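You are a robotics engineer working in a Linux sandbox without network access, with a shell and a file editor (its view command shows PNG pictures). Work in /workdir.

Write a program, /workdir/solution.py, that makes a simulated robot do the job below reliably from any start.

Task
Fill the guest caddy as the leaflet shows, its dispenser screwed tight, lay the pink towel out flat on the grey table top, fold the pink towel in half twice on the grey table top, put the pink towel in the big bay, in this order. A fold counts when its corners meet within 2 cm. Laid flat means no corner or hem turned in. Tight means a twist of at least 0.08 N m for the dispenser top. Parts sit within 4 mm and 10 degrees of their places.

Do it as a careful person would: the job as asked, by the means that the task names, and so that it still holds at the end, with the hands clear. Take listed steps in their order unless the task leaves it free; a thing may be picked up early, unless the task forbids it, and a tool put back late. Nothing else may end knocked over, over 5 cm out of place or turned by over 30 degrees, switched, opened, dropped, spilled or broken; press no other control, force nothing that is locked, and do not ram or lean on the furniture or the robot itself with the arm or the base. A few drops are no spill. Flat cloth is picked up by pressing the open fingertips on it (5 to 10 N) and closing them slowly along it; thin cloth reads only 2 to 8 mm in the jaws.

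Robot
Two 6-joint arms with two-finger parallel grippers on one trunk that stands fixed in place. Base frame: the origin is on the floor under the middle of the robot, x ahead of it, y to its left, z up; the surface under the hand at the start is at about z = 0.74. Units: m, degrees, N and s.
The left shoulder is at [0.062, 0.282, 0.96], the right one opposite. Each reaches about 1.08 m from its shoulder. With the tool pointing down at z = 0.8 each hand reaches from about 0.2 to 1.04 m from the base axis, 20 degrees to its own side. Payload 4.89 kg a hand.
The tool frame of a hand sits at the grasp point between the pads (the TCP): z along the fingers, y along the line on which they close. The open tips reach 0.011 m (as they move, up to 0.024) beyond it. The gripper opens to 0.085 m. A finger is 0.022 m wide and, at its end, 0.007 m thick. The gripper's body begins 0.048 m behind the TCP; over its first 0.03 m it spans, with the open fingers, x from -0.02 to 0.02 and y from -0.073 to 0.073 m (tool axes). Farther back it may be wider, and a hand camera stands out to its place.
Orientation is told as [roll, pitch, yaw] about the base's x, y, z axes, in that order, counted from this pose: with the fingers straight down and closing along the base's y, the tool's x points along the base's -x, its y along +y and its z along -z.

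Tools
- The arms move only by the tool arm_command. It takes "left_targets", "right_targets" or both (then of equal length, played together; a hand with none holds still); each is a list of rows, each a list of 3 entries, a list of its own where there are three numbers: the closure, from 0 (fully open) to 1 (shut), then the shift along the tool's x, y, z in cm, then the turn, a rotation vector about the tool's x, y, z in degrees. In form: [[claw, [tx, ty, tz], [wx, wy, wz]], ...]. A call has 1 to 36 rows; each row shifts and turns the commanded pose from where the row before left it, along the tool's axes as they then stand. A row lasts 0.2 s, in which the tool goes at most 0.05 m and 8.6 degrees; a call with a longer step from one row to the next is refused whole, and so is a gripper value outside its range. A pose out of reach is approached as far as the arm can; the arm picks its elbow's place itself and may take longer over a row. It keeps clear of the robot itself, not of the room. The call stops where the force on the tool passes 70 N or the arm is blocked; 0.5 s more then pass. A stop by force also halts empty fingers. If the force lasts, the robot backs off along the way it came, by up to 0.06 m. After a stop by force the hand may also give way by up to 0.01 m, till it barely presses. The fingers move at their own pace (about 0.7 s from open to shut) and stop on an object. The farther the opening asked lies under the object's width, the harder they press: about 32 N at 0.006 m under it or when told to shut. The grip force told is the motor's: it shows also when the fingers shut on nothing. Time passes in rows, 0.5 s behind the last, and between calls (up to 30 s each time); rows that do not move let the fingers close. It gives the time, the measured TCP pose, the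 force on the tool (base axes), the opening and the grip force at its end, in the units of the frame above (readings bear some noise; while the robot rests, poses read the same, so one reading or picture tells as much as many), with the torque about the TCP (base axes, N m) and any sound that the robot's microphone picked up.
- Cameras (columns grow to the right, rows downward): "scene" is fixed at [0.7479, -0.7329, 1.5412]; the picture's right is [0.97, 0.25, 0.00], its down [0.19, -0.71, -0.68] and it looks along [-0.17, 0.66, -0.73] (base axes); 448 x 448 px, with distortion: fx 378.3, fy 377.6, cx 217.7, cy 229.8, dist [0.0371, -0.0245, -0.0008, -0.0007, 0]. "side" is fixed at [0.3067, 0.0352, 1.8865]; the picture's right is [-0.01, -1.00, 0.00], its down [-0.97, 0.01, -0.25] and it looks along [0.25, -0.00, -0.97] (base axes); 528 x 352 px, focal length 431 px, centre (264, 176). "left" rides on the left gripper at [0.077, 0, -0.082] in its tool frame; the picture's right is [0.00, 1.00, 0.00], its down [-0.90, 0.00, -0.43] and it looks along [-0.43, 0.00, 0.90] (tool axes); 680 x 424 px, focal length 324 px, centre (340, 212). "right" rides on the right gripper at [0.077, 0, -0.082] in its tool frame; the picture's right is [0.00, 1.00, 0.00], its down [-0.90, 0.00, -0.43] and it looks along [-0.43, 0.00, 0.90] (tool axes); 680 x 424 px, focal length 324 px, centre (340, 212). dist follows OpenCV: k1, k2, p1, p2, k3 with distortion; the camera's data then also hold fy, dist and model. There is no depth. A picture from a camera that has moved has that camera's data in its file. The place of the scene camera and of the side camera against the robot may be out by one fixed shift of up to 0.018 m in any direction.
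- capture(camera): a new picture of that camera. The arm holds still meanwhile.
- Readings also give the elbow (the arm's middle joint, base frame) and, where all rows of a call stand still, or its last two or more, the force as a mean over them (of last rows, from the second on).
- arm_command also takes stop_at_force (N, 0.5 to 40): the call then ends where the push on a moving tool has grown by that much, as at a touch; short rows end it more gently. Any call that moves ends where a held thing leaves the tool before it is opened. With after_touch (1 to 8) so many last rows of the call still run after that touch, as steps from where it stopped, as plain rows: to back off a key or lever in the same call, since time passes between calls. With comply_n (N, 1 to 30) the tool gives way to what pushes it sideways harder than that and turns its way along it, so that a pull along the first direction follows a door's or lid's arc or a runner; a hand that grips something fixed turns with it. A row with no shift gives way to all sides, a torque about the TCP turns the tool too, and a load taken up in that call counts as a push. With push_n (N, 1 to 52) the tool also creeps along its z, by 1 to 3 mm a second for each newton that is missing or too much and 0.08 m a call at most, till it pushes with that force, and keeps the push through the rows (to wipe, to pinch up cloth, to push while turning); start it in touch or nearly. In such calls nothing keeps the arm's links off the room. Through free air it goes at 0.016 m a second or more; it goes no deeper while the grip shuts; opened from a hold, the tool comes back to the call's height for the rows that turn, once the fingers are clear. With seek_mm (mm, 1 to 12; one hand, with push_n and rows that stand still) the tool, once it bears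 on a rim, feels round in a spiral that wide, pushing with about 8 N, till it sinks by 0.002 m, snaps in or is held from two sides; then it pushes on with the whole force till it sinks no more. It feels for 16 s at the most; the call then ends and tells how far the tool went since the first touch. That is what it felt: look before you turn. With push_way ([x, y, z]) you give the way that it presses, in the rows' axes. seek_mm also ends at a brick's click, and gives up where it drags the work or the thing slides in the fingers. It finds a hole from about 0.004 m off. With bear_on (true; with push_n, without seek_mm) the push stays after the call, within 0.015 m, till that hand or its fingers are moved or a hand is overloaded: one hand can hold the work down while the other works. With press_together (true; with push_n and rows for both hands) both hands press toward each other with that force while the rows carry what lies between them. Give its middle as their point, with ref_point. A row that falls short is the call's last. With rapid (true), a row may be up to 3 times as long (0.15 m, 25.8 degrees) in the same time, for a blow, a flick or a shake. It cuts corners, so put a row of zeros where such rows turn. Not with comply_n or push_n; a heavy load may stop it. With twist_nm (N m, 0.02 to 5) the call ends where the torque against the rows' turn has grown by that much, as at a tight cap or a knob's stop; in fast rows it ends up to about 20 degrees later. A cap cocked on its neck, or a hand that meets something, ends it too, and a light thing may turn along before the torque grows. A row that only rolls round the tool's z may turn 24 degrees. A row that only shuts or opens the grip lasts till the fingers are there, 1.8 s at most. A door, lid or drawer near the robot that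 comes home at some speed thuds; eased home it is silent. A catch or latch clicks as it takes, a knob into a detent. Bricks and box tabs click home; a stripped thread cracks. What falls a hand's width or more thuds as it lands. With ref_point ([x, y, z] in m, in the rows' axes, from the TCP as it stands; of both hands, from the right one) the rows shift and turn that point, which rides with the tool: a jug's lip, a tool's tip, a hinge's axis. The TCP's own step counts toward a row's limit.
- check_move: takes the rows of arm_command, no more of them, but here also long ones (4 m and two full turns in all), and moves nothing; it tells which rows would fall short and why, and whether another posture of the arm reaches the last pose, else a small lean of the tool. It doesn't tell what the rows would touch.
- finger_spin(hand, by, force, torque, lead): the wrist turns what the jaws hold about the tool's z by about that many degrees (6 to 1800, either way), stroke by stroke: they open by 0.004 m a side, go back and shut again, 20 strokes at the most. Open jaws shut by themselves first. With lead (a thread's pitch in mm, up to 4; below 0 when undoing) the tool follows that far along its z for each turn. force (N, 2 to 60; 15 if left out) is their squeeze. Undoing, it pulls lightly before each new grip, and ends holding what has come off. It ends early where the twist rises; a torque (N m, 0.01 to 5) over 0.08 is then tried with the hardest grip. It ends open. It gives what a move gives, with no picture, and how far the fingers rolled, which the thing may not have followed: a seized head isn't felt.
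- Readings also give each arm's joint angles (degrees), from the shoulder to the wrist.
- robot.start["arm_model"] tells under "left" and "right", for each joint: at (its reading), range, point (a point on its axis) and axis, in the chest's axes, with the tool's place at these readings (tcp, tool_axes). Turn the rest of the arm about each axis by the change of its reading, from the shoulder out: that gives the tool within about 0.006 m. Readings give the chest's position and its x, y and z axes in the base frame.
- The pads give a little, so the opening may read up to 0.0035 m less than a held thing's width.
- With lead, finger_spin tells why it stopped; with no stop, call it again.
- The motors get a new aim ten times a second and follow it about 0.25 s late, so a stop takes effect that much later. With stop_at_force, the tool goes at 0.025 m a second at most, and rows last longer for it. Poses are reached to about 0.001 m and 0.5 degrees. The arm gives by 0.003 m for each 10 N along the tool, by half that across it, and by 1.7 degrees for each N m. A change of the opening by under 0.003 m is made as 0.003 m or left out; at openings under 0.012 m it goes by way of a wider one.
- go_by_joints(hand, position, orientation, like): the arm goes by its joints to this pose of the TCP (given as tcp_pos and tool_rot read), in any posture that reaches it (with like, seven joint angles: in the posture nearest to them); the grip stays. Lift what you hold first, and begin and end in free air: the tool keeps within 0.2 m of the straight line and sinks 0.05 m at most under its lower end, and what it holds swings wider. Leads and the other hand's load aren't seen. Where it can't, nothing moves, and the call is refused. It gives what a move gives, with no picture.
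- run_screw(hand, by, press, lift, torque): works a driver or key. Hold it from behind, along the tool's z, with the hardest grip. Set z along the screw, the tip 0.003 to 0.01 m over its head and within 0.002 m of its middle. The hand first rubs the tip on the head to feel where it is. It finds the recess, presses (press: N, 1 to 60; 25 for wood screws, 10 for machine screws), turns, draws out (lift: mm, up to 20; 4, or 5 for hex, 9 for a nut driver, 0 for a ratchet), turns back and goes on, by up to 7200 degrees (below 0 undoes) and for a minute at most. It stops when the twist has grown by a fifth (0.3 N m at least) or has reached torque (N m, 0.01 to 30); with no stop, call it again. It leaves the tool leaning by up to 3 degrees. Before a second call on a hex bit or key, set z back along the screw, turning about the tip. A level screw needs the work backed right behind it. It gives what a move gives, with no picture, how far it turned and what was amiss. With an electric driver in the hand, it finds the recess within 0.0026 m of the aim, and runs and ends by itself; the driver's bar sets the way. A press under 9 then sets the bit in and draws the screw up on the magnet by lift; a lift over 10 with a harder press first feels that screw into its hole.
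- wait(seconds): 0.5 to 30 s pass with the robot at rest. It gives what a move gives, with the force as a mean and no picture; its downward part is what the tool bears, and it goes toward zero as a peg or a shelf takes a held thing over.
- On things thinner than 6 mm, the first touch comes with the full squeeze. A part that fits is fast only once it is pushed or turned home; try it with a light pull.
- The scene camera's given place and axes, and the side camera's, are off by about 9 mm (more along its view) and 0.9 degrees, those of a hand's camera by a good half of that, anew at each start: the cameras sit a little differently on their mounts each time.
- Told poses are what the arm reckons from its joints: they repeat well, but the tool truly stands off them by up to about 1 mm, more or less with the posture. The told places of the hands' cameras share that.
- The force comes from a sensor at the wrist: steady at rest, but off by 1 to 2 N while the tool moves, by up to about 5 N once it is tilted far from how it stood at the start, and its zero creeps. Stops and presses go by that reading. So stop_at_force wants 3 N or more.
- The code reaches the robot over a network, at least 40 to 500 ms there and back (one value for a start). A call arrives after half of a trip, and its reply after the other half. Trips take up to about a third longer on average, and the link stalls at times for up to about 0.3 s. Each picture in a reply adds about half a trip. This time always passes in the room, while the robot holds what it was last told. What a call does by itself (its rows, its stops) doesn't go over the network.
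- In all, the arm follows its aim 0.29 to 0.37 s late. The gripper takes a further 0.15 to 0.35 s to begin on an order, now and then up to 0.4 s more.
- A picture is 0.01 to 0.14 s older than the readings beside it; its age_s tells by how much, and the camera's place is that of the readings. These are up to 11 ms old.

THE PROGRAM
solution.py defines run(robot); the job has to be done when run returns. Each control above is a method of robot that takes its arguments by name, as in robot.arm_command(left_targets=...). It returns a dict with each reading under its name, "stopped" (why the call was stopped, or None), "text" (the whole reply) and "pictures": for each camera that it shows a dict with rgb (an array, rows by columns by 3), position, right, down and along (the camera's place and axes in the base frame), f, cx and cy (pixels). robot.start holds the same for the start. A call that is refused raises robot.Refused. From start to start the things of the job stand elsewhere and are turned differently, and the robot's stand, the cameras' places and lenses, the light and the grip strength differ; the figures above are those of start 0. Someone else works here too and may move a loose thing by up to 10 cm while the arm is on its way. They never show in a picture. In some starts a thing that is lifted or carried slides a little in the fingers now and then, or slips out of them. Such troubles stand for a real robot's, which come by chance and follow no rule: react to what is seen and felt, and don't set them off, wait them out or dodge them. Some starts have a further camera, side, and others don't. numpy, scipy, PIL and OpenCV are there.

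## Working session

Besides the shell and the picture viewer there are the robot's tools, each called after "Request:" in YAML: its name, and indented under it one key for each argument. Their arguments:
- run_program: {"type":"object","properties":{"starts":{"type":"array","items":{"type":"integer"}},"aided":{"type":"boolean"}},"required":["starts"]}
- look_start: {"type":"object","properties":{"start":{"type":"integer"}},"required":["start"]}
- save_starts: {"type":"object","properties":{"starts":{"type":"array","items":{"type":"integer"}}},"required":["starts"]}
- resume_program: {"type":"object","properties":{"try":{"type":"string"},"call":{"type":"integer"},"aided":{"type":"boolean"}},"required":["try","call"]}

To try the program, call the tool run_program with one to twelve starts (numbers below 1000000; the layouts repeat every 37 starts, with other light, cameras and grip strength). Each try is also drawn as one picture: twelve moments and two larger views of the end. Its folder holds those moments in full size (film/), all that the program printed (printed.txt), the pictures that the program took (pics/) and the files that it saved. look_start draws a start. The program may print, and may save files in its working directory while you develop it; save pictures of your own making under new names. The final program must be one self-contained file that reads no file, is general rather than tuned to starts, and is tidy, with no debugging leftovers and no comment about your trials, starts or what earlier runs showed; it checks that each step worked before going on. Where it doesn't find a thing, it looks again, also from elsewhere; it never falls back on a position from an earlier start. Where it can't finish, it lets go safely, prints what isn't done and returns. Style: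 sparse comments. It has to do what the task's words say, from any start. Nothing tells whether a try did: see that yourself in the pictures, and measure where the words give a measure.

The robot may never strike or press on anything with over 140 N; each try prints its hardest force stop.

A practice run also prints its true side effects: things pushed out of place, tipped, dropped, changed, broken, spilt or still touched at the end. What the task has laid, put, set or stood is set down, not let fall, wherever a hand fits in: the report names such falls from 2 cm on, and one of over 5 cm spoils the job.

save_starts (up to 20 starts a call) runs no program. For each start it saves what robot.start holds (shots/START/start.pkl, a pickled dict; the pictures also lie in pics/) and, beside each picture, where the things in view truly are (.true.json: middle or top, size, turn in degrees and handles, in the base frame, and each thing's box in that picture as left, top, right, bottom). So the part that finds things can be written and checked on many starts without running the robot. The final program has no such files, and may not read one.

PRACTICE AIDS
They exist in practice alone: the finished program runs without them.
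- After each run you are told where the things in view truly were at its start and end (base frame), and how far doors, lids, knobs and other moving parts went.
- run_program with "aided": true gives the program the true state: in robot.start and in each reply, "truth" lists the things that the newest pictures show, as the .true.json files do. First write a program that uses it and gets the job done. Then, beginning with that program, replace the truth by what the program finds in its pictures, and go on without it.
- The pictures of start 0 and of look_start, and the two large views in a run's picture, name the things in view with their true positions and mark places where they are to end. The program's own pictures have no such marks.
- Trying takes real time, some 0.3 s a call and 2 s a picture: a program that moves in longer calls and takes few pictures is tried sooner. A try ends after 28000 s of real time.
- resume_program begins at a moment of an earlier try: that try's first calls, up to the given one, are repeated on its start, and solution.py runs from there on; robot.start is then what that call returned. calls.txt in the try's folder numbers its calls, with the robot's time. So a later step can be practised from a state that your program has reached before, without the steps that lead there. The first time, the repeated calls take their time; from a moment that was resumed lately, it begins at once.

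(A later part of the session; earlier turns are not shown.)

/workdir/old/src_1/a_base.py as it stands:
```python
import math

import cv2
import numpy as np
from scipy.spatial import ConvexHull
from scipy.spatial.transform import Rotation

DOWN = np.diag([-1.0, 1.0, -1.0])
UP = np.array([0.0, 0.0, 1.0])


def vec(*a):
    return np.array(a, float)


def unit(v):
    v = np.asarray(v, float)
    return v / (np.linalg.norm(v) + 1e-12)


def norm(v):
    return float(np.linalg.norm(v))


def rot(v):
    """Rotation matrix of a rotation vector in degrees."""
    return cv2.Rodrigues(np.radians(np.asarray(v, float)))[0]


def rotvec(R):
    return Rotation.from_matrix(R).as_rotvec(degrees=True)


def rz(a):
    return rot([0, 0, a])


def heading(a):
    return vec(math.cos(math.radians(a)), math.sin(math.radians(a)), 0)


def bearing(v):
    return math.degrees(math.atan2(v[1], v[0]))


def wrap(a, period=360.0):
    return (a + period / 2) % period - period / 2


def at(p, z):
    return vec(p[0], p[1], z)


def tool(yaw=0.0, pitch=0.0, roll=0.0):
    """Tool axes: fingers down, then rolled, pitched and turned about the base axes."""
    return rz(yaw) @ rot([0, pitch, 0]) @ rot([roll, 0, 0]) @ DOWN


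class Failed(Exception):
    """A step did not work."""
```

```bash
cd /workdir; cat src/a_base.py src/e_room.py src/f_job.py src/g_fill.py src/j_run.py
```

```text
import contextlib
import functools
import itertools
import math

import cv2
import numpy as np
from scipy.ndimage import gaussian_filter1d, median_filter, minimum_filter1d
from scipy.spatial import ConvexHull

DOWN = np.diag([-1.0, 1.0, -1.0])
UP = np.array([0.0, 0.0, 1.0])
TABLE = 0.74


def vec(*a):
    return np.array(a, float)


def unit(v):
    v = np.asarray(v, float)
    return v / (np.linalg.norm(v) + 1e-12)


def norm(v):
    return float(np.linalg.norm(v))


def rot(v):
    """Rotation matrix of a rotation vector in degrees."""
    return cv2.Rodrigues(np.radians(np.asarray(v, float)))[0]


def rotvec(R):
    return np.degrees(cv2.Rodrigues(R)[0].ravel())


def rz(a):
    return rot([0, 0, a])


def heading(a):
    return vec(math.cos(math.radians(a)), math.sin(math.radians(a)), 0)


def bearing(v):
    return math.degrees(math.atan2(v[1], v[0]))


def wrap(a, period=360.0):
    return (a + period / 2) % period - period / 2


def at(p, z):
    return vec(p[0], p[1], z)


def tool(yaw=0.0, pitch=0.0, roll=0.0):
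    """Tool axes: fingers down, then rolled, pitched and turned about the base axes."""
    return rz(yaw) @ rot([0, pitch, 0]) @ rot([roll, 0, 0]) @ DOWN


def yaw_of(R):
    """The yaw of tool axes, whichever way they lean."""
    return math.degrees(math.atan2(-R[1, 0] - R[0, 1], R[1, 1] - R[0, 0]))


def angle(a, b):
    return math.degrees(math.acos(np.clip(unit(a) @ unit(b), -1, 1)))


class Pose:
    def __init__(self, p, R=None):
        self.p, self.R = np.array(p, float), np.eye(3) if R is None else R

    def __call__(self, *x):
        return np.asarray(x[0] if len(x) == 1 else x, float) @ self.R.T + self.p

    def __matmul__(self, other):
        return Pose(self(other.p), self.R @ other.R)

    def __add__(self, shift):
        return Pose(self.p + shift, self.R)

    def inverse(self):
        return Pose(-self.R.T @ self.p, self.R.T)

    @property
    def yaw(self):
        return bearing(self.R[:, 0])

    @property
    def tilt(self):
        return angle(self.R[:, 2], UP)


class Failed(Exception):
    """A step did not work."""


# A picture that shows something unexpected may leave a fit without a solution.
SETBACKS = (Failed, ValueError, IndexError, cv2.error)


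@functools.lru_cache(64)
def gripper_cloud(gap):
    """Points on the outside of a gripper with its camera and wrist, in tool axes."""
    tip, y = tip_reach(gap), gap / 2
    heights = vec(0, 6, 13, 21, 29, 37, 44, 51, 60) / 1000
    outer = y + np.interp(heights, [0, 0.018, 0.037, 0.048], [0.0075, 0.011, 0.02, 0.033])
    points = [(x * (1 + 6 * h), s * b, tip - h) for h, o in zip(heights, outer) for b in (y, (y + o) / 2, o)
              for x in (-0.011, 0, 0.011) for s in (-1, 1)]
    points += [(x, b, -0.048) for x in (-0.02, 0, 0.02) for b in np.linspace(-y - 0.03, y + 0.03, 9)]
    points += [(x, b, z) for x in (-0.02, 0.02) for b in (-0.07, 0.07) for z in (-0.062, -0.08)]
    points += [(x, b, z) for x in (0.055, 0.08, 0.105) for b in (-0.025, 0, 0.025) for z in (-0.068, -0.105)]
    return np.vstack([points] + [ring(r, z, n=14) for r, z in ((0.04, -0.078), (0.045, -0.12), (0.05, -0.17), (0.06, -0.24))])


def throat(gap):
    """Points where the links of the fingers come inward, in tool axes."""
    return np.array([(x, s * (gap / 2 - 0.004), tip_reach(gap) - h) for x in (-0.011, 0, 0.011) for s in (-1, 1) for h in (0.041, 0.05)])


class Room:
    """What is known to stand on the table."""

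    def __init__(self):
        self.caddy = self.board = self.leaflet = None
        self.parts = {}
        self.cells = lattice((0.1, -1.0), (1.1, 0.6), 0.005)
        self.cloth = np.zeros(self.cells.shape[:2], np.float32)

    def map_cloth(self, views):
        self.cloth[:] = 0
        for colour, top in (('pink', 0.04), ('blue', 0.11)):
            mask = np.uint8(colour_map(views, colour, self.cells, TABLE + 0.012) > 0.45)
            inside = cv2.distanceTransform(mask, cv2.DIST_L2, 3) * 0.005
            self.cloth = np.maximum(self.cloth, np.minimum(top, inside * (0.4 + 8 * top)))

    def solids(self, skip=None):
        fixed = [(WALLS, self.caddy), (BOARD, self.board), (POST, self.board), (EASEL, self.leaflet)]
        return [s for s in fixed if s[1]] + [(SHAPES[n], p) for n, p in self.parts.items() if n != skip]

    def near(self, name, p):
        """The things close to p that may hide the part there."""
        return [(s, q) for s, q in self.solids(name) if s not in (EASEL, BOARD) and s.distance(q.inverse()(p[None])) < 0.029]

    def clearance(self, points, skip=None):
        """The least distance of the points from anything; cloth counts as soft."""
        heap = sample(self.cloth, ((points[:, :2] - self.cells[0, 0]) / 0.005)[:, ::-1])
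        soft = np.where(heap > 0.003, 0.006 + 0.25 * (points[:, 2] - TABLE - heap), 1)
        soft = np.maximum(soft, points[:, 2] - TABLE - heap)
        return min(points[:, 2].min() - TABLE, soft.min(), self.leeway(points, skip))

    def leeway(self, points, skip=None):
        """The least distance of the points from the solid things on the table."""
        return min([0.03] + [shape.distance(pose.inverse()(points)) for shape, pose in self.solids(skip)])

    def goal(self, name):
        """Where a part belongs."""
        if name in WELL_X:
            return self.caddy @ Pose([WELL_X[name], WELL_Y, FLOOR])
        under, height = SEATS[name]
        yaw = self.parts[under].yaw if name == 'soap' else self.caddy.yaw + SPOUT_BEARING
        return Pose(at(self.parts[under].p, TABLE + FLOOR + height), rz(yaw))

    def in_bay(self, name):
        p = self.caddy.inverse()(self.parts[name](0, 0, MIDDLE[name]))
        return abs(p[0]) < 0.125 and abs(p[1] - BAY_Y) < 0.09


SEATS = {'pump': ('bottle', 0.085), 'lid': ('jar', 0.0526), 'soap': ('holder', 0.0045)}
# Set on with its spout this way, the pump points to the caddy's near side once it is tight.
SPOUT_BEARING = 173
SAME_AFTER = {'bottle': 90, 'pump': 45, 'jar': 30, 'lid': 30, 'holder': 180, 'soap': 180}
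# Where the jaws may close: middle, bearings of the closing line, width, how far the tips may pass the middle, cost.
ROUND, SQUARE, ACROSS, ALONG = range(0, 360, 15), range(0, 360, 90), (90, 270), (0, 180)
GRIPS = {
    'bottle': [((0, 0, 0.058), SQUARE, 0.05, (0.016, 0.008), 0), ((0, 0, 0.042), SQUARE, 0.05, (0.013,), 0.1),
               ((0, 0, 0.0865), ROUND, 0.0238, (0.004,), 2)],
    'pump': [((0, 0, 0.0083), ROUND, 0.0318, (0.009, 0.005), 0), ((0, 0, 0.037), ROUND, 0.0192, (0.005,), 2.5)],
    'jar': [((0, 0, 0.04), ROUND, 0.054, (0.012, 0), 0)],
    'lid': [((0, 0, 0.021), ROUND, 0.0146, (0.0045,), 0)],
    'holder': [((x, 0, 0.016), ACROSS, 0.0556, (0.009, 0.0035), 40 * abs(x)) for x in (0, -0.012, 0.012, -0.024, 0.024)]
              + [((0, y, 0.016), ACROSS, 0.003, (0.007,), 3) for y in (-0.0263, 0.0263)],
    'soap': [((x, 0, 0.02), ACROSS, 0.0428, (0.011, 0.004, -0.002), 40 * abs(x)) for x in (0, -0.01, 0.01, -0.02, 0.02)]
            + [((0, 0, 0.02), ALONG, 0.0706, (0.011,), 2)],
}


class Grasp:
    """A hold on a part (the tool in the part's axes), and where the part is to go in it."""

    def __init__(self, hold, width, cost):
        self.hold, self.width, self.cost = hold, width, cost
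        self.opening = self.goal = None


def grasps(hand, name, pose):
    back = pose.inverse()
    for middle, bearings, width, depths, cost in GRIPS[name]:
        for y in (pose.R @ heading(b) for b in bearings):
            if abs(y[2]) > 0.55:
                continue
            for lean in (0, -12, 12, -25, 25, -38, 38, -48, 48):
                z = rot(y * lean) @ unit(y * y[2] - UP)
                R = np.c_[np.cross(y, z), y, z]
                turned = abs(wrap(yaw_of(R) - hand.swing(pose.p) / 2))
                for k, depth in enumerate(depths):
                    hold = back @ Pose(pose(middle) + z * (depth - tip_reach(width)), R)
                    yield Grasp(hold, width, cost + 0.5 * k + 0.025 * angle(z, -UP) + 2 * abs(y[2]) + (turned / 130) ** 2)


def tightness(clearance, enough):
    return 3 * max(0, 1 - clearance / enough) ** 2 + 20 * (clearance < 0.0005)


def plan_grasp(room, hand, other, name, goals, avoid=()):
    """The best hold that takes the part from where it is to one of the goals (pose, cost)."""
    pose, shape = room.parts[name], SHAPES[name]
    best, least = None, 30
    for g in sorted(grasps(hand, name, pose), key=lambda g: g.cost):
        if g.cost + min(extra for _, extra in goals) >= least:
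            break
        start = pose @ g.hold
        options = []
        for goal, extra in goals:
            end = goal @ g.hold
            lean = angle(end.R[:, 2], -UP)
            if lean < 60:
                options.append((extra + 0.015 * lean + abs(wrap(yaw_of(end.R) - yaw_of(start.R))) / 300
                                + (wrap(yaw_of(end.R) - hand.swing(end.p) / 2) / 130) ** 2, goal))
        options.sort(key=lambda o: o[0])
        cost = g.cost + sum(3 * (angle(a.hold.R[:, 1], g.hold.R[:, 1]) % 160 < 20) + 1.5 * (angle(a.hold.R[:, 2], g.hold.R[:, 2]) < 10) for a in avoid)
        if not options or cost + options[0][0] >= least:
            continue
        fits = []
        for spare in (0.016, 0.009):
            opening = min(max(g.width + spare, 0.02), 0.085)
            cloud = gripper_cloud(opening)
            own = shape.distance(g.hold(cloud))
            around = min(room.clearance(start(cloud), name), room.clearance(start(gripper_cloud(g.width)), name))
            fits.append((tightness(around, 0.007) + tightness(own, 0.003) + 60 * (0.016 - spare), opening))
        extra, g.opening = min(fits)
        cost += extra + tightness(shape.distance(g.hold(throat(g.width))) + 0.002, 0.003)
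        if cost + options[0][0] >= least or not all(hand.reaches(start + d) for d in (0, 0.1 * UP, -0.07 * start.R[:, 2])):
            continue
        for extra, goal in options:
            end = goal @ g.hold
            if cost + extra >= least:
                break
            extra += tightness(min(room.clearance(end(gripper_cloud(g.width + w)), name) for w in (0, 0.008)), 0.003)
            apart = norm((end(0, 0, -0.24) - other)[:2]) > 0.24
            if cost + extra < least and apart and hand.reaches(end) and hand.reaches(end + 0.08 * UP):
                best, least, g.goal = g, cost + extra, goal
    if best:
        best.cost = least
    return best


ORDER = ('bottle', 'pump', 'jar', 'lid', 'holder', 'soap')
SURE = {'bottle': 0.42, 'pump': 0.4, 'jar': 0.55, 'lid': 0.42, 'holder': 0.5, 'soap': 0.55}
FLAT = (1e-5, 1e-3, 1e-3)


def aimed(target, R, distance):
    """The tool pose with these axes whose camera looks at the target."""
    return Pose(target - R @ CAMERA(0, 0, distance), R)


class Job:
    """Looking and moving, for all the steps."""

    def __init__(self, robot):
        self.robot, self.body, self.room = robot, Body(robot), Room()
        self.hands = self.left, self.right = self.body.left, self.body.right
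        keep_start(robot)  #D

    def say(self, text):
        print(f'{self.body.reply["time_s"]:5.0f} s  {text}')

    def look(self, hand):
        reply = self.robot.capture(camera=hand.side)
        keep(self, hand, reply)  #D
        return View(reply['pictures'][hand.side], hand.mount, hand.pose, hand.gap)

    def other(self, hand):
        return self.left if hand is self.right else self.right

    def rest(self, hand):
        """Where a hand waits while the other one works."""
        y = self.room.caddy.p[1] + (0.22 if hand is self.left else -0.72)
        return Pose([max(self.room.caddy.p[0] - 0.03, 0.45), y, 1.02], tool())

    def route(self, hand, goal, claw=None):
        """Way points up, across and down to a pose, as low as is safe."""
        cloud, skip = gripper_cloud(max(hand.gap, 0.0852 * (1 - (hand.claw if claw is None else claw)))), None
        if hand.held:
            skip, grip = hand.held
            cloud = np.vstack([cloud, grip(SHAPES[skip].points[::2])])
        steps = hand.sweep(hand.pose, goal, np.linspace(0, 1, 13))
        far = norm((goal.p - hand.p)[:2]) > 0.12
        for level in np.arange(min(hand.p[2], goal.p[2]), 1.2, 0.015):
            way = [Pose(at(q.p, max(q.p[2], level)), q.R) for q in steps]
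            if all(self.room.clearance(q(cloud), skip) > 0.014 and (not far or q(cloud)[:, 2].min() > TABLE + 0.07) for q in way[1:-1]):
                break
        return [(q.p, q.R, claw) for q in (way[0], way[4], way[8], way[12], goal)]

    def move(self, hand, goal, claw=None):
        """Take a hand to a pose while the other one makes way, or after it has."""
        other = self.other(hand)
        goals = {other: (self.rest(other), 0.0)} if norm(other.p - self.rest(other).p) > 0.02 else {}
        goals[hand] = (goal, claw)
        try:
            stop = self.body.play({h: self.route(h, *g) for h, g in goals.items()})
        except Failed:
            stop = FELL_SHORT
        if stop == FELL_SHORT:
            stop = [self.body.play({h: self.route(h, *g)}) for h, g in goals.items()][-1]
        if stop:
            raise Failed(f'the arm stopped on its way ({stop})')

    def views(self, hand, target, distance=0.24, yaws=(0,)):
        """Pictures of a place, from those of these sides that the hand can reach."""
        views = []
        for yaw in yaws:
            for pitch, more in ((10, 0), (22, 0), (-8, 0), (25, 0.08), (38, 0.08), (-22, 0.05)):
                pose = aimed(target, tool(yaw, pitch), distance + more)
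                if hand.reaches(pose) and self.room.clearance(pose(gripper_cloud(0.085))) > 0.02:
                    self.move(hand, pose, None if hand.held else 0.0)
                    views.append(self.look(hand))
                    break
        return views

    def survey(self):
        """Find the caddy, the board and the leaflet, and fit each camera's mount on the first two."""
        room, hands = self.room, (self.left, self.right)
        views = {h: [] for h in hands}
        for x in (0.5, 0.62, 0.42):
            self.body.play({h: [(at(h.p, 1.1),), (vec(x, y, 1.14), tool(0, 18), 0.0)] for h, y in zip(hands, (0.25, -0.35))})
            for h in hands:
                views[h].append(self.look(h))
            room.caddy = find_slab(views[self.left], CADDY, (0.15, -0.1), (0.9, 0.6))
            room.board = find_slab(views[self.right], BOARD, (0.15, -0.8), (0.9, -0.05))
            if room.caddy and room.board:
                break
        else:
            raise Failed('the caddy or the board is not to be seen')
        for yaw, ahead in ((65, 0.03), (0, 0.12), (-65, 0.03)):
            R = tool(yaw, 14)
            self.body.play({h: [(q.p, q.R)] for h, q in ((self.left, aimed(room.caddy(ahead, 0, 0) + heading(yaw) * 0.02, R, 0.42)),
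                                                         (self.right, aimed(room.board(ahead, 0, 0), R, 0.42)))})
            for h in hands:
                views[h].append(self.look(h))
        room.caddy, room.board = (fit(shape, pose, views[h], (20, 12, 6, 4, 3, 2, 2), (0.01, 0.01) + FLAT + (3,), mount=h.mount)
< truncated lines 356-450 >
...PAST_SPOUT = 0.0318, 0.076


class Filling(Job):
    """Fitting the parts. The right hand brings each one to the caddy's bay, the left one takes it on from there."""

    def find_parts(self, views):
        for name in ('lid', 'soap', 'jar', 'holder', 'bottle', 'pump'):
            self.search(name, views, self.room.board.p, 0.34)

    def install(self, name):
        self.tried, self.staged, self.turned, doubts = [], False, 0, 0
        for _ in range(12):
            try:
                if doubts > 1:
                    doubts = 0
                    self.find_caddy(self.left)
                hand, views = self.sight(name)
                if not self.is_seated(name, 3 if name == 'pump' else 1):
                    self.advance(hand, name, views)
                elif name != 'pump' or self.screw():
                    pose = self.room.parts[name]
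                    self.room.parts[name] = Pose(at(pose.p, self.room.goal(name).p[2]), rz(pose.yaw))
                    return self.say(f'{name}: in place')
            except SETBACKS as trouble:
                self.say(f'{name}: {trouble}')
                log('FAILED', name, trouble)  #D
                doubts += 1
                self.back_off()
        raise Failed(f'the {name} could not be fitted')

    def is_seated(self, name, slack):
        pose, goal = self.room.parts[name], self.room.goal(name)
        turn = abs(wrap(pose.yaw - goal.yaw, SAME_AFTER[name])) if SAME_AFTER[name] >= 90 else 0
        if norm(pose.p - goal.p) < 0.03: log('seated?', name, (pose.p - goal.p) * 1000, pose.tilt, turn, TRUTH.get(NAMES[name]))  #D
        return (norm((pose.p - goal.p)[:2]) < 0.0035 * slack and pose.tilt < 6 * slack and turn < 8
                and -0.0045 < pose.p[2] - goal.p[2] < (0.003 if name == 'lid' else 0.0045 * slack))

    def hand_for(self, name):
        return self.left if self.room.parts[name].p[1] > self.room.caddy.p[1] - 0.14 else self.right

    def sight(self, name):
        """Look at a part from close by, and farther afield if it is not there; returns the hand for it and its pictures."""
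        room, staged = self.room, self.staged
        self.staged = False
        if staged and name != 'pump':
            return self.left, []
        for k in range(3):
            if name in room.parts:
                hand, spot = self.hand_for(name), room.parts[name](0, 0, MIDDLE[name])
                views = self.views(hand, spot, 0.23, (35, -35) if name == 'pump' and hand is self.right else (0,))
                if views and hand is self.left and not self.track_caddy(hand, views[0]):
                    continue
                loose = (0.003, 0.003, 0.002, 3, 3, 6) if norm(room.parts[name].p - room.goal(name).p) < 0.012 else (0.005, 0.005, 0.003, 4, 4, 6)
                if views and self.refit(name, views, loose):
                    return hand, views
                views += self.views(hand, at(spot, TABLE), 0.38, (40, -40))
                if self.search(name, views, spot, 0.2):
                    if hand is self.hand_for(name):
                        return hand, best_views(views, room.parts[name].p, 2)
                    continue
            for hand, middle in ((self.right, room.board(0.05, 0.05, 0)), (self.left, room.caddy(0.05, -0.05, 0))):
                views = [v for yaw in (70, 0, -70) for v in self.views(hand, middle + (0.1 + 0.03 * k) * heading(yaw + 20 * k), 0.4, (yaw,))]
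                if views and self.search(name, views, middle, 0.45):
                    break
        raise Failed('it is not to be seen')

    def advance(self, hand, name, views):
        """Bring a part one carry nearer to its place."""
        room, pose = self.room, self.room.parts[name]
        stage, home = room.caddy(0, BAY_Y - 0.015, FLOOR), room.goal(name)
        turns, goals = [rz(a) for a in range(0, 360, SAME_AFTER[name])], []
        if hand is self.left and (name == 'pump' or pose.tilt < 30):
            goals += [(Pose(home.p, home.R @ R), 2.5 * (name == 'pump' and k > 0)) for k, R in enumerate(turns)]
        elif name != 'pump':
            goals += [(Pose(stage, room.caddy.R @ R), 0) for R in turns]
        if pose.tilt > 30 and (hand is self.right or not room.in_bay(name)):
            for spin in (12, 168) if name == 'pump' else range(0, 360, 90):
                R = room.caddy.R @ rot([-103 if name == 'pump' else -90, 0, 0]) @ rz(spin)
                p = room.caddy(np.clip(0.47 - room.caddy.p[0], -0.03, 0.05), BAY_Y, FLOOR) - R[:, 2] * (0 if name == 'pump' else MIDDLE[name])
                goals.append((Pose(at(p, stage[2] - (SHAPES[name].points @ R[2]).min()), R), 3))
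        grasp = self.pick(hand, name, goals, views)
        final = norm(grasp.goal.p - home.p) < 0.02
        self.put(hand, name, grasp, final)
        self.staged = not final

    def pick(self, hand, name, goals, views):
        room, shape = self.room, SHAPES[name]
        for _ in range(3):
            grasp = plan_grasp(room, hand, self.rest(self.other(hand)).p, name, goals, self.tried)
            if not grasp:
                raise Failed('no way to take it')
            start = room.parts[name] @ grasp.hold
            log('plan', name, hand.side, grasp.cost, 'w', grasp.width, grasp.opening, 'yaw', round(yaw_of(start.R)), 'lean', round(angle(start.R[:, 2], -UP)), 'goal tilt', round(grasp.goal.tilt))  #D
            back = tip_reach(grasp.opening) - grasp.hold.inverse()(shape.points)[:, 2].min() + 0.025
            self.tried.append(grasp)
            self.move(hand, start + -min(back, 0.09) * start.R[:, 2], claw_for(grasp.opening))
            self.tried.pop()
            views = views[-2:] + [self.look(hand)]
            if not self.refit(name, views, share=0.55 if name == 'pump' else 0.7):
                raise Failed('it is no longer there')
            if norm((room.parts[name] @ grasp.hold).p - start.p) < 0.006:
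                break
        start = room.parts[name] @ grasp.hold
        z = start.R[:, 2]
        self.body.go(hand, (start.p - z * ((start.p - hand.p) @ z), start.R), step=0.01)
        self.body.go(hand, (start.p,), step=0.005, stop_at_force=6)
        show(self.body, 'down', hand, start.p)  #D
        if (start.p - hand.p) @ z > 0.005:
            self.tried.append(grasp)
            raise Failed('the fingers did not get down to it')
        self.body.go(hand, (None, None, 1.0))
        show(self.body, 'shut', hand)  #D
        if abs(hand.gap - grasp.width) > 0.005:
            self.tried.append(grasp)
            self.body.go(hand, (None, None, claw_for(grasp.opening)))
            raise Failed('the grip missed')
        grip = hand.pose.inverse() @ room.parts[name]
        hand.held = (name, grip + (0, (grasp.hold.inverse().p - grip.p)[1], 0))
        self.origin, self.width = hand.pose, grasp.width
        return grasp

    def feel_grip(self, hand):
        name, grip = hand.held
        if hand.gap < min(0.004, self.width / 2):
            pose, hand.held = hand.pose @ grip, None
            self.room.parts[name] = Pose(at(pose.p, min(pose.p[2], TABLE + 0.02)), pose.R)
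            raise Failed('it slipped from the fingers')
        if abs(hand.gap - self.width) > 0.007:
            raise Failed('it has shifted in the fingers')

    def bring(self, hand, pose):
        """Carry what is held to a pose, feeling whether it stays in the jaws."""
        self.feel_grip(hand)
        try:
            self.move(hand, pose)
        except Failed:
            self.feel_grip(hand)
            self.move(hand, pose)
        self.feel_grip(hand)

    def lower(self, hand, end, aside=0):
        """Go down toward a pose, at first aside of it, till what is held touches; returns how far above it the hand is then."""
        top = hand.p[2] - end.p[2]
        heights = np.r_[np.arange(top, 0.008, -0.0048), np.arange(min(top, 0.006), -0.005, -0.002)]
        self.body.go(hand, *[(end.p + h * UP + aside * ramp(h, 0.015, 0.05), end.R) for h in heights], stop_at_force=4)
        show(self.body, 'lower', hand, end.p)  #D
        return hand.p[2] - end.p[2]

    def seat(self, hand, name, end):
        """Lower a part into its place, feeling about if it lands on a rim; returns whether it went in."""
        high, across = self.lower(hand, end), unit(at(hand.R[:, 1], 0))
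        if name == 'pump':
            for turn in (90, -90, 0, 180):
                if high > 0.05:
                    self.body.go(hand, (hand.p + 0.006 * UP,))
                    high = self.lower(hand, end, 0.005 * rz(turn) @ across)
            if 0.0035 < high < 0.012:
                self.body.go(hand, (None,), push_n=8, seek_mm=3, push_way=(hand.R.T @ -UP).tolist())
                show(self.body, 'seek', hand, end.p)  #D
            return hand.p[2] - end.p[2] < 0.01
        home = 0.0025 if name == 'lid' else 0.004
        for offset in np.vstack([ring(0.0012, n=5), ring(0.0024, n=7)]):
            if home < high < 0.024:
                self.body.go(hand, (hand.p + 0.003 * UP,))
                high = self.lower(hand, end + offset)
        return high <= home

    def let_go(self, hand):
        name, grip = hand.held
        self.room.parts[name], hand.held = hand.pose @ grip, None
        self.body.go(hand, (None, None, claw_for(max(hand.gap + 0.01, 0.02))), (None,), (hand.p - 0.05 * hand.R[:, 2],), step=0.025)

    def put(self, hand, name, grasp, final):
        room = self.room
        place = (room.goal(name) if final else room.caddy).inverse() @ grasp.goal
        depth = {'pump': 0.068, 'lid': 0.008, 'soap': 0.02}.get(name, 0.01) if final else 0.003

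        def end():
            return (room.goal(name) if final else room.caddy) @ place @ hand.held[1].inverse()

        self.body.go(hand, (hand.p + 0.025 * UP,), step=0.02)
        show(self.body, 'lifted', hand)  #D
        for k in range(3):
            self.bring(hand, end() + (depth + 0.025) * UP)
            view = self.look(hand)
            room.parts[name] = fit_held(name, hand.pose @ hand.held[1], view)
            q = room.parts[name]; log('in hand', name, support(SHAPES[name], q, [view]), (hand.pose.inverse()(q(0, 0, MIDDLE[name])) - hand.held[1](0, 0, MIDDLE[name])) * 1000, rotvec(hand.R.T @ q.R @ hand.held[1].R.T).round(1), err(name, q))  #D
            hand.held = (name, hand.pose.inverse() @ room.parts[name])
            if not self.track_caddy(hand, view):
                continue
            if not final or name not in SEATS or self.refit(SEATS[name][0], [view], (0.002, 0.002, 0.0003, 0.3, 0.3, 2), 0.5) or name != 'pump' or k:
                break
            self.find_caddy(hand)
        else:
            raise Failed('the caddy does not stay in its place')
        if not final:
            self.lower(hand, end())
        elif not self.seat(hand, name, end()):
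            self.tried.append(grasp)
            raise Failed('it does not go into its place')
        self.let_go(hand)
        if final and name == 'pump':
            room.parts[name] = Pose(room.goal(name).p, rz(room.parts[name].yaw))

    def back_off(self):
        """Set down what is held where it came from, and draw the hands back."""
        for hand in self.hands:
            if hand.held:
                try:
                    self.body.go(hand, (hand.p + (0.075 if hand.held[0] == 'pump' else 0.03) * UP,), step=0.02)
                    self.move(hand, self.origin + 0.04 * UP)
                    self.lower(hand, self.origin)
                except Failed:
                    self.lower(hand, Pose(at(hand.p, TABLE + 0.03), hand.R))
                self.let_go(hand)
            if hand.p[2] < 0.9:
                self.body.go(hand, (hand.p - 0.05 * hand.R[:, 2],), (at(hand.p - 0.05 * hand.R[:, 2], 0.95),))

    def screw(self):
        """Turn the pump by its collar, gripped square to the spout; returns whether it is tight."""
        hand, room = self.left, self.room
        grip = at(room.parts['bottle'].p, TABLE + FLOOR + 0.088 + tip_reach(COLLAR))
        spout, wrist, tight = room.parts['pump'].yaw, None, False
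        for _ in range(12):
            stroke = 140 + (spout - hand.swing(grip) + 20) % 180
            first = hand.swing(grip) + stroke - 160
            if wrist is None:
                self.move(hand, Pose(grip + 0.05 * UP, tool(first)), claw_for(PAST_SPOUT))
                if self.body.go(hand, (grip,), step=0.005, stop_at_force=6):
                    raise Failed('the fingers met something on the way down')
            else:
                self.body.go(hand, (None, None, claw_for(PAST_SPOUT)))
                self.body.roll(hand, wrist - first, 23)
            self.body.go(hand, (grip,), (None, None, 1.0))
            show(self.body, 'regrip', hand, grip)  #D
            if abs(hand.gap - COLLAR) > 0.004:
                break
            before = hand.q[5]
            stop = self.body.roll(hand, stroke, 10 if self.turned + stroke < 480 else max(5, stroke / 36), push_n=4, twist_nm=0.13)
            done = abs(hand.q[5] - before)
            spout, wrist, self.turned = spout - done, first - done, self.turned + done
            show(self.body, 'twist', hand, grip); log('   ', self.turned, spout, hand.torque, hand.q[5])  #D
            if stop:
                tight = self.turned > 400
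                if not tight:
                    self.body.roll(hand, -min(90, done + 1), 10)
                    spout, self.turned = spout + min(90, done + 1), self.turned + 150
                break
        room.parts['pump'] = Pose(room.parts['pump'].p, rz(spout))
        self.body.go(hand, (None, None, claw_for(0.06)), (None,), (hand.p + 0.06 * UP,), step=0.03)
        if tight:
            self.sight('pump')
        return tight and self.is_seated('pump', 2)


class Whole(Filling, Folding):
    def prepare(self):
        self.find_parts(self.survey())
        if self.ease_caddy():
            self.find_caddy(self.left)

    def clear_table(self):
        self.room.cloth[:] = 0
        self.make_room()

    def withdraw(self):
        """Leave nothing in the hands, and the hands clear of everything."""
        if any(h.held for h in self.hands):
            self.back_off()
        elif any(self.holds(h) for h in self.hands):
            self.drop(in_place=True)
        if self.room.caddy:
            self.hover({})


def run(robot):
    job = Whole(robot)
    steps = [('find the things', job.prepare)]
    steps += [(f'fit the {name}', functools.partial(job.install, name)) for name in ORDER]
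    steps += [('make room for the towel', job.clear_table), ('lay out, fold and stow the towel', job.put_away)]
    try:
        while steps:
            steps[0][1]()
            steps.pop(0)
    except SETBACKS as trouble:
        print(f'Stopped: {trouble}. Not done: {"; ".join(what for what, _ in steps)}.')
    try:
        job.withdraw()
    except Failed as trouble:
        print(f'The hands could not be drawn back: {trouble}.')
```

```bash
cd /workdir; cat src/h_towel.py
```

```text
AWAY, LEFT = vec(1, 0, 0), vec(0, 1, 0)
HANG, ZONE = 0.235, 0.47
HEM, ASIDE, BITE = 0.008, 0.018, 0.044
# After so many seconds the towel is not opened out again.
PATIENCE = 3000


class Bite:
    """A pinch near a tip of the cloth, which lies this way from it.

    At an edge the outer finger starts at the offset and closes inward; with no offset both close on the tip itself.
    The tool may lean about the closing line, tilt so that the outer finger scoops under a thick edge,
    and recline as it lays the cloth down, so that the layers do not shear.
    """

    def __init__(self, tip, way, inward, offset, yaw, opening, layers=1, lean=0, tilt=0, recline=0, level=TABLE):
        self.tip, self.inward, self.offset, self.yaw, self.lean, self.tilt = tip, inward, offset, yaw, lean, tilt
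        self.twist, self.opening, self.layers, self.recline, self.level = yaw - bearing(way), opening, layers, recline, level

    @property
    def travel(self):
        """The tool's way while it closes."""
        return rot(np.cross(UP, self.inward) * self.tilt) @ self.inward * self.opening / 2 * (self.offset is not None)

    def pose(self, hand):
        height = 0.0035 * self.layers + 0.006 + abs(self.lean) / 6000 - self.travel[2] / 2
        tips = at(self.tip if self.offset is None else self.tip + self.offset + self.travel, self.level + height)
        R = rot(np.cross(self.inward, UP) * self.tilt) @ rot(self.inward * self.lean) @ tool(self.yaw)
        R = hand.eased(tips + 0.02 * UP, R, self.inward)
        return Pose(tips - R[:, 2] * tip_reach(self.opening), R)

    def carried(self, hand, tips, way, share=0):
        """The tool's pose when the cloth leaves the jaws this way, with a share of its recline."""
        R = rot(np.cross(way, UP) * self.recline * share) @ rot(way * self.lean) @ tool(bearing(way) + self.twist)
        R = hand.eased(tips - R[:, 2] * tip_reach(0), R)
        return Pose(tips + abs(self.lean) / 6000 * UP - R[:, 2] * tip_reach(0), R)


class Handling(Job):
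    """Looking at, pinching and carrying cloth."""

    def tips(self, hand):
        return hand.pose(0, 0, tip_reach(hand.gap))

    def holds(self, hand):
        return hand.claw > 0.99 and hand.gap > 0.001

    def way(self, hand):
        """The way that the cloth leaves the jaws."""
        return heading(yaw_of(hand.R) - hand.bite.twist)

    def carry(self, *stations, step=0.04):
        """Take hands through stations, each {hand: (finger tips, way that the cloth leaves the jaws)}."""
        paths, last = {h: [] for h in stations[0]}, {h: h.pose for h in stations[0]}
        for station in stations:
            goals = {h: h.bite.carried(h, *place) for h, place in station.items()}
            shares = (0.5, 1) if max(norm(rotvec(last[h].R.T @ q.R)) for h, q in goals.items()) > 40 else (1,)
            for h, q in goals.items():
                paths[h] += [(s.p, s.R) for s in h.sweep(last[h], q, shares)]
            last = goals
        stop = self.body.play(paths, step=step)
        if 'held thing' in (stop or '') and min(h.gap for h in paths) > 0.002:
            log('carry on', stop[:80])  #D
            nearest = np.argmin(sum(np.linalg.norm([p for p, _ in path] - h.p, axis=1) for h, path in paths.items()))
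            stop = self.body.play({h: path[nearest:] for h, path in paths.items()}, step=step)
        for h in paths: show(self.body, 'carry', h, last[h].p)  #D
        if stop or min(h.gap for h in paths) < 0.001:
            raise Failed(f'the towel was lost or caught ({stop})')

    def raised(self, hands, *heights):
        """Stations straight above the hands."""
        return [{h: (self.tips(h) + z * UP, self.way(h)) for h in hands} for z in heights]

    def hover(self, goals):
        """Take hands to poses through the free air over the table; an idle hand makes way."""
        for h in self.hands:
            if h not in goals and not self.holds(h) and norm(h.p - self.rest(h).p) > 0.02:
                goals[h] = (self.rest(h), 0.0)
        paths = {}
        for h, (goal, claw) in goals.items():
            level = max(min(h.p[2], goal.p[2]), TABLE + (0.14 if norm((goal.p - h.p)[:2]) > 0.06 else 0))
            passing = max(h.p[1], goal.p[1]) > self.room.caddy.p[1] - 0.02
            paths[h] = [(at(q.p, max(q.p[2], level, TABLE + 0.23 * (passing and q.p[1] > self.room.caddy.p[1] - 0.17))), q.R, claw)
                        for q in h.sweep(h.pose, goal, (0, 0.33, 0.67, 1))] + [(goal.p, goal.R)]
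        stop = self.body.play(paths) if paths else None
        if stop == FELL_SHORT:
            stop = [self.body.play({h: paths[h][1:]}) for h in sorted(paths, key=lambda h: h.p[0]) * 2][-1]
        if stop:
            raise Failed(f'the arm stopped on its way ({stop})')

    def outline(self, hand, target, distance, z=CLOTH, yaw=0, pitches=(16, 6, -4, 26, -14, -24), radius=0.6):
        """Look down on the towel; the target appears just above the fingers."""
        poses = [aimed(at(target, TABLE) + 0.21 * distance * heading(yaw), tool(yaw, pitch), distance) for pitch in pitches]
        self.hover({hand: (next((q for q in poses if hand.reaches(q)), poses[2]), 0.0)})
        outline = Outline(self.look(hand), z, target, radius)
        towel_log(outline)  #D
        return outline

    def can_pinch(self, hand, bite):
        try:
            pose = bite.pose(hand)
        except Failed:
            return False
        cloud = pose(gripper_cloud(bite.opening))
        return (self.room.clearance(cloud[cloud[:, 2] > TABLE + 0.02]) > 0.002
                and (not self.holds(self.other(hand)) or self.body.apart({hand: pose + 0.06 * UP}) > 0.02))

    def handiest(self, hand, tip, way, later, choices, opening, level=TABLE):
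        """Of the choices (way to close, offset), the best pinch for cloth that is to lie another way later; or None."""
        bites = [Bite(tip, way, inward, offset, bearing(inward) + side, opening, level=level) for inward, offset in choices for side in (90, -90)]
        bites.sort(key=lambda b: wrap(b.yaw - hand.swing(tip)) ** 2 + 2 * wrap(bearing(later) + b.twist + 15 * hand.sign) ** 2)
        return next((b for b in bites if self.can_pinch(hand, b)), None)

    def bite(self, hand, corner, later, partner=None):
        """A pinch at a corner. Cloth buckles best along a hem; if possible, that toward a partner corner."""
        hems = [rz(turn) @ corner.inward for turn in (45, -45)]
        choices = [(a, HEM * a + ASIDE * b) for a, b in (hems, hems[::-1])]
        first = [] if partner is None else [max(choices, key=lambda c: c[0] @ (partner - corner.tip))]
        return (self.handiest(hand, corner.tip, corner.inward, later, first, BITE)
                or self.handiest(hand, corner.tip, corner.inward, later, choices, BITE))

    def close(self, bites, press):
        """Shut the pressed fingers slowly; cloth that buckles away from a pad may interrupt that."""
        for _ in range(5):
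            shares = np.r_[np.linspace(0, 1, math.ceil(max(h.gap for h in bites) / 0.0052) + 1)[1:], 1, 1]
            stop = self.body.play({h: [(h.p + t * b.travel * h.gap / b.opening, None, claw_for((1 - t) * h.gap)) for t in shares]
                                   for h, b in bites.items()}, push_n=press)
            if stop: log('close', stop[:60], [h.gap for h in bites])  #D
            if 'held thing' not in (stop or ''):
                break
        return stop

    def pinch(self, bites):
        """Press the open finger tips on the cloth and close them along it; returns the hands that missed."""
        starts = {h: b.pose(h) for h, b in bites.items()}
        press = max(10 if b.layers > 1 else 7 if b.level == TABLE else 5 for b in bites.values())
        self.hover({h: (q + 0.03 * UP, claw_for(bites[h].opening)) for h, q in starts.items()})
        self.body.play({h: [(q.p,)] for h, q in starts.items()}, step=0.005, stop_at_force=16)
        stop = self.body.play({h: [(None,)] * 6 for h in bites}, push_n=press)
        stop = stop or self.close(bites, press)
        for h, b in bites.items():
            h.bite = b
            show(self.body, 'pinch %.0f c%d' % (b.opening * 1000, which(b.tip)), h, starts[h].p); log('  at', h.side[0], self.tips(h) * 1000)  #D
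        missed = [h for h, b in bites.items() if stop or not 0.0007 + 0.0015 * b.layers < h.gap < 0.01 + 0.005 * b.layers]
        if missed:
            self.release(missed)
        return missed

    def take(self, bites):
        """Pinch up the cloth; a hand that misses looks again and bites wider."""
        if not all(bites.values()):
            raise Failed('the cloth is out of reach')
        for _ in range(3):
            bites = {h: bites[h] for h in self.pinch(bites)}
            if not bites:
                return
            for h, b in bites.items():
                b.opening = min(b.opening + 0.009, 0.08)
                if b.offset is not None and b.layers == 1:
                    corners = self.outline(h, b.tip + 0.02 * AWAY, 0.28).corners
                    b.tip = min([c.tip for c in corners if norm(c.tip - b.tip) < 0.04] or [b.tip], key=lambda p: norm(p - b.tip))
                    b.offset = b.offset + 0.003 * b.inward
        raise Failed('the cloth could not be pinched')

    def release(self, hands, cramped=False):
        """Open by the outer finger as far as there is room, so that the pinched ridge falls flat, and lift off."""
        paths = {}
        for h in hands:
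            wider = 0.022 if cramped else h.bite.opening - h.gap
            out = unit(at(h.R[:, 1], 0)) * np.sign(wrap(h.bite.yaw - bearing(h.bite.inward))) * wider / 2
            away = (((1, 0.02), (1, 0.06), (1, 0.06)) if cramped else ((1.3, 0.02), (1.4, 0.06), (1.4, 0.06))
                    if h.bite.offset is not None else ((1.5, 0.004), (1.9, 0.012), (1.9, 0.06)))
            clouds = [(t * away[0][0] * out, h.pose(gripper_cloud(round(h.gap + t * wider, 3))) + 0.002 * UP) for t in (0.2, 0.4, 0.6, 0.8, 1)]
            share = next((s for s in (1, 0.6, 0.2, -0.3) if all(self.room.leeway(c + s * d) > 0.001 for d, c in clouds)), -0.6)
            if share < 1: log('release', h.side, share)  #D
            paths[h] = [(h.p + t * share * out, None, claw_for(h.gap + t * wider)) for t in (0.25, 0.5, 0.75, 1, 1, 1)]
            paths[h] += [(h.p + t * share * out + z * UP,) for t, z in away]
        self.body.play(paths, step=0.021)

    def drop(self, in_place=False):
        """Set down what is still held of the towel, drawn out so that a corner shows, or in place if it lies there already."""
        held, c = [h for h in self.hands if self.holds(h)], self.centre
        if held and in_place and max(self.tips(h)[2] for h in held) < TABLE + 0.035:
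            self.release(held)
            held = []
        if len(held) == 2:
            self.release([self.right])
        if held:
            hand, way = held[0], -held[0].sign * LEFT
            with contextlib.suppress(Failed):
                self.hover({})
            self.carry(*self.raised([hand], 0.03))
            self.hover({})
            self.carry(*[{hand: (c + d * way + z * UP, way)} for d, z in ((0.1, 0.36), (0.17, 0.36), (0.14, 0.28), (0.02, 0.15), (-0.13, 0.025))])
            self.release([hand])
        self.hover({})

    def recover(self, trouble, in_place=False):
        """Report a setback with the towel and free the hands."""
        self.say(f'towel: {trouble}')
        log('FAILED', trouble)  #D
        try:
            self.drop(in_place)
        except Failed as again:
            self.say(f'towel: {again}')
            log('FAILED again', again)  #D
            for hand in filter(self.holds, self.hands):
                self.body.go(hand, (at(hand.p, TABLE + 0.08),), stop_at_force=6)
                self.release([hand])

    def nudge(self, hand, face, way, shift):
        """Slide a thing along by pushing on its face with the flanks of both fingers."""
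        p = face - 0.011 * way + (0.003 + tip_reach(0.085)) * UP
        R = hand.eased(p, tool(bearing(way) % 180), AWAY)
        self.hover({hand: (Pose(p - 0.008 * way + 0.04 * UP, R), 0.0)})
        self.body.go(hand, (p - 0.008 * way,), step=0.014)
        self.body.go(hand, (p + shift * way,), step=0.005, stop_at_force=25)
        show(self.body, 'nudge', hand)  #D
        moved = (hand.p - p) @ way * way
        self.body.go(hand, (hand.p - 0.006 * way,), (hand.p - 0.006 * way + 0.06 * UP,))
        return moved

    def free_band(self):
        """The levels y between which the table is free of the board and the caddy."""
        return self.room.board(0, 0.085, 0)[1], self.room.caddy(vec(-1, 1)[:, None] * (0.13, 0, 0) - (0, 0.14, 0))[:, 1].min()

    def ease_caddy(self):
        """Where the towel would be cramped, slide the empty caddy aside a little; returns whether it did."""
        room, (low, high) = self.room, self.free_band()
        shift = min(ZONE - 0.03 - high + low, 0.035)
        if shift > 0.008:
            room.caddy += self.nudge(self.left, room.caddy(0, 0.0446, FLOOR + 0.005), room.caddy.R[:, 1], shift)
        return shift > 0.008

    def make_room(self):
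        """Slide the board aside a little and mark out where the towel is to lie."""
        room, (low, high) = self.room, self.free_band()
        shift = min(ZONE - high + low, 0.04)
        if shift > 0.008:
            room.board = Pose(room.board.p + self.nudge(self.right, room.board(0, 0.085, 0), -room.caddy.R[:, 1], shift), room.caddy.R)
        low, high = self.free_band()
        self.near, self.far = room.caddy.p[0] - 0.18, room.caddy.p[0] + 0.15
        if room.leaflet:
            foot = room.leaflet(np.linspace(-0.21, 0.21, 15)[:, None] * LEFT)
            self.far = min(foot[foot[:, 1] < high + 0.02, 0], default=self.far)
        x = min(self.far - SHORT / 2 - 0.045, max(0.49, (self.near + self.far) / 2))
        self.centre = vec(x, min(max((low + high) / 2, high - ZONE / 2), high - LONG / 2 - 0.016), TABLE)
        log('zone', self.near, self.far, low, high, self.centre, shift)  #D


class Spreading(Handling):
    """Laying the towel out flat."""

    def stretch(self):
        """Draw the hands apart till the cloth between them is taut; returns its length."""
        n = min(34, int((0.49 - norm(self.tips(self.left) - self.tips(self.right))) / 0.007))
        rows = {h.side + '_targets': [[1.0, (h.R.T @ LEFT * h.sign * d).tolist(), [0, 0, 0]] for d in [0.35] * max(n, 1) + [-0.4]] for h in self.hands}
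        self.body.call('arm_command', **rows, stop_at_force=3.5, after_touch=1)
        if min(h.gap for h in self.hands) < 0.001:
            raise Failed('the towel slipped')
        return norm(self.tips(self.left) - self.tips(self.right))

    def lift(self, x, z, ways):
        """Raise the two held corners side by side and pull the cloth between them taut."""
        apart = np.clip(norm(self.tips(self.left) - self.tips(self.right)), 0.26, 0.39)
        self.carry({h: (self.tips(h) + 0.05 * UP - h.sign * 0.005 * (apart > 0.26) * LEFT, self.way(h)) for h in self.hands},
                   {h: (vec(x, self.centre[1] + h.sign * apart / 2, z), way) for h, way in zip(self.hands, ways)})
        return self.stretch()

    def drape(self, start, end, hang, ways, low):
        """Lay the hanging cloth down so that it trails from the level x = start to the hands at x = end."""
        s = np.sign(end - start)
        path = [(start, hang + 0.02), (start + s * 0.035, hang - 0.015), (end - s * 0.4 * hang, 0.45 * hang + low),
                (end - s * 0.035, 0.02 + low), (end - s * 0.01, low + 0.002), (end, low)]
        aside, lanes = min(0, self.free_band()[1] - 0.03 - self.tips(self.left)[1]), []
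        for h, way in zip(self.hands, ways):
            places = [vec(x, self.tips(h)[1] + aside, TABLE + z) for x, z in path]
            lanes.append([(p, way) for p in places + self.dodge(h, places, way)])
        self.carry(*[dict(zip(self.hands, station)) for station in zip(*lanes)], step=0.025)

    def dodge(self, hand, places, way):
        """The least shift toward the other hand with which the gripper passes everything on its way through these places."""
        clouds = [hand.bite.carried(hand, p, way)(gripper_cloud(0.01)) for p in places]
        swept = np.vstack([a + t * (b - a) for a, b in zip(clouds, clouds[1:]) for t in (0.25, 0.5, 0.75, 1)])
        shift = max(np.linspace(0, -0.08 * hand.sign * LEFT, 9), key=lambda d: min(self.room.leeway(swept + d), 0.002))
        if norm(shift): log('dodge', hand.side, shift, self.room.leeway(swept))  #D
        return shift

    def lay_edge(self, s):
        """With the corners of a long edge in the hands, lift the towel and lay it out; s = 1 lays away from the robot."""
        ways = [unit(vec(-s, -h.sign, 0)) for h in self.hands]
        start = np.clip(self.centre[0] - s * (SHORT / 2 + 0.07), max(self.near - 0.03, 0.24), self.far)
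        end = min(start + s * max(0.255, SHORT / 2 - 0.035 + abs(self.centre[0] - start)), self.far - 0.05)
        length = self.lift(start, TABLE + HANG + 0.05, ways)
        log('edge length', length, [round(wrap(h.bite.twist + bearing(w), 180)) for h, w in zip(self.hands, ways)])  #D
        peek(self)  #D
        self.drape(start, end, HANG, ways, 0.008)
        self.release(self.hands)

    def let_corner_go(self, hand):
        way = -hand.sign * LEFT
        self.carry({hand: (at(self.tips(hand), TABLE + 0.012) + 0.035 * way, way)})
        self.release([hand])

    def first_corner(self, heap):
        """Pinch a corner that stands out from the heap, with whichever hand suits; returns that hand."""
        options = [(heap.awkwardness(c, heading(55 * h.sign)) + 1.5 * (h is self.right) + sum(0.7 for p in self.bitten if norm(p - c.tip) < 0.03), h, c)
                   for h in self.hands for c in heap.corners + [heap.tip(heading(a)) for a in range(0, 360, 60)]]
        for _, hand, corner in sorted(options, key=lambda o: o[0]):
            bite = self.bite(hand, corner, -hand.sign * LEFT)
            if bite:
                self.bitten.append(corner.tip)
                self.take({hand: bite})
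                return hand
        raise Failed('no corner is within reach')

    def trail(self, hand):
        """Hang the towel from the held corner and drag it till a clean corner trails behind; returns that."""
        way, c = -hand.sign * LEFT, self.centre
        for turn in (0, 45, -45):
            self.hover({})
            self.carry(*self.raised([hand], 0.03, 0.1), {hand: (c + 0.15 * way + 0.51 * UP, rz(turn) @ way)})
            if turn:
                beat = (hand.R.T @ (7.5 * UP - 6 * way))
                self.body.call('arm_command', **{hand.side + '_targets': [[1.0, (beat * s).tolist(), [0, 0, 0]] for s in (1, -1, 0) * 3 + (0,)]}, rapid=True)
            self.carry(*[{hand: (c + way * d + z * UP, rz(turn) @ way)} for d, z in ((0.13, 0.46), (0.07, 0.41), (-0.1, 0.34), (-0.27, 0.27))])
            outline = self.outline(self.other(hand), c + 0.06 * way, 0.36)
            last = outline.tip(way)
            log('last', norm(last.tip - self.tips(hand)))  #D
            if norm(last.tip - self.tips(hand)) < 0.335:
                raise Failed('what is held is no corner')
            corners = [q for q in outline.corners if (last.tip - q.tip) @ way < 0.09 and (q.tip - self.tips(hand)) @ way > 0.19]
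            corner = min(corners + [last], key=lambda q: q.fault + (last.tip - q.tip) @ way / 0.2 + angle(q.inward, -way) / 200)
            log('trailing', corner.tip, corner.fault, norm(corner.tip - self.tips(hand)))  #D
            if corner.fault < 1.15:
                break
        return corner

    def open_out(self, hand):
        """From any corner in this hand: get hold of a long edge, if need be by way of a diagonal, and lay that out."""
        c, ways = self.centre, (-LEFT, LEFT)
        other, corner = self.other(hand), self.trail(hand)
        self.take({other: self.bite(other, corner, hand.sign * LEFT)})
        s = np.sign(np.cross(self.tips(hand) - corner.tip, corner.inward)[2]) * hand.sign
        length = self.lift(c[0], TABLE + 0.28, ways)
        log('diagonal', length, s)  #D
        peek(self)  #D
        if length < 0.398:
            return self.lay_edge(s)
        start = min(self.far - 0.035, c[0] + 0.15)
        self.drape(start, start - 0.25, 0.21, ways, 0.045)
        self.take_flap(vec(start - 0.11, c[1], 0))

    def take_flap(self, flaps):
        """Of the towel doubled along its diagonal, take the upper flap by its long edge and lay it out."""
        hand = self.left
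        self.let_corner_go(hand)
        outline = self.outline(hand, flaps + 0.07 * LEFT - 0.03 * AWAY, 0.38)
        if outline.right_flap_on_top(flaps):
            log('right flap')  #D
            corner = self.outline(hand, flaps + (-0.09, 0.16, 0), 0.3).tip(heading(115))
            self.take({hand: self.bite(hand, corner, unit(vec(-1, -1, 0)), corner.tip + heading(-70))})
            hand = self.right
            self.let_corner_go(hand)
            outline = self.outline(hand, flaps - 0.05 * LEFT, 0.33)
        held = self.tips(self.other(hand))
        tips = outline.flaps(flaps) or [outline.tip(heading(18 * hand.sign))]
        corner = min(tips, key=lambda c: abs(norm(c.tip - held) - 0.36))
        self.take({hand: self.bite(hand, corner, unit(vec(-1, -hand.sign, 0)), held)})
        self.lay_edge(1)

    def take_long_edge(self, outline, last):
        """Pinch two corners that bound a long edge, rather not that held last; returns which way to lay it, or 0."""
        pairs, slack = [], 1.8 if outline.share > 0.75 else 1
        for a in outline.corners:
            for b in outline.corners:
                along = a.tip - b.tip
                off = abs(angle(a.inward, -along) - 45) + abs(angle(b.inward, along) - 45)
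                if (along[1] > 0.25 and abs(norm(along) - LONG) < 0.023 * slack and max(a.fault, b.fault) < 1.4 * slack and off < 28 * slack
                        and np.cross(along, a.inward)[2] * np.cross(along, b.inward)[2] > 0):
                    pairs.append((a.fault + b.fault + off / 20 + abs(norm(along) - LONG) / 0.01 + 1.5 * last * -a.inward[0], a, b))
        for _, a, b in sorted(pairs, key=lambda p: p[0]):
            s = np.sign(np.cross(a.tip - b.tip, a.inward)[2])
            bites = {h: self.bite(h, c, vec(-s, -h.sign, 0), d.tip) for h, c, d in zip(self.hands, (a, b), (b, a))}
            if all(bites.values()):
                self.take(bites)
                return s
        return 0

    def find_towel(self):
        """The towel's outline, seen from over its place or else from either side of that."""
        for hand, aside in ((self.right, 0), (self.left, 0.25), (self.right, -0.25)):
            with contextlib.suppress(Failed):
                outline = self.outline(hand, self.centre + aside * LEFT, 0.52)
                if outline.share > 0.1:
                    return outline
        raise Failed('it is not to be seen')

    def strip(self):
        """Should the towel cling to an open finger of the left hand, hold it down and draw that hand out of it."""
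        hand, other, c = self.left, self.right, self.centre
        self.hover({})
        self.body.go(hand, (at(hand.p, TABLE + 0.5),), *[(c + y * LEFT + z * UP,) for y, z in ((0.05, 0.45), (-0.02, 0.33), (0.07, 0.17), (0.2, 0.07))])
        self.body.go(other, (c - 0.02 * LEFT + 0.2 * UP, None, 1.0), (c - 0.02 * LEFT + 0.045 * UP,))
        self.body.go(other, *[(None,)] * 10, push_n=15, bear_on=True)
        self.body.go(hand, (hand.p + 0.25 * UP,), stop_at_force=25)
        self.body.go(other, (other.p + 0.06 * UP, None, 0.0))

    def overdue(self, grace=0):
        return self.body.reply['time_s'] - self.robot.start['time_s'] > PATIENCE + grace

    def spread(self):
        """Work on the towel till it lies flat; returns its outline."""
        self.bitten, s, stripped = [], 0, False
        for _ in range(10):
            outline = self.find_towel()
            if outline.is_flat():
                self.say('towel: flat')
                return outline
            if self.overdue(150):
                break
            try:
                if not (outline.whole or stripped) and outline.middle[1] > self.free_band()[1]:
                    stripped = True
                    self.strip()
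                    continue
                s = outline.share > 0.55 and self.take_long_edge(outline, s)
                self.lay_edge(s) if s else self.open_out(self.first_corner(outline))
            except SETBACKS as trouble:
                self.recover(trouble)
        raise Failed('it does not lie flat')
```

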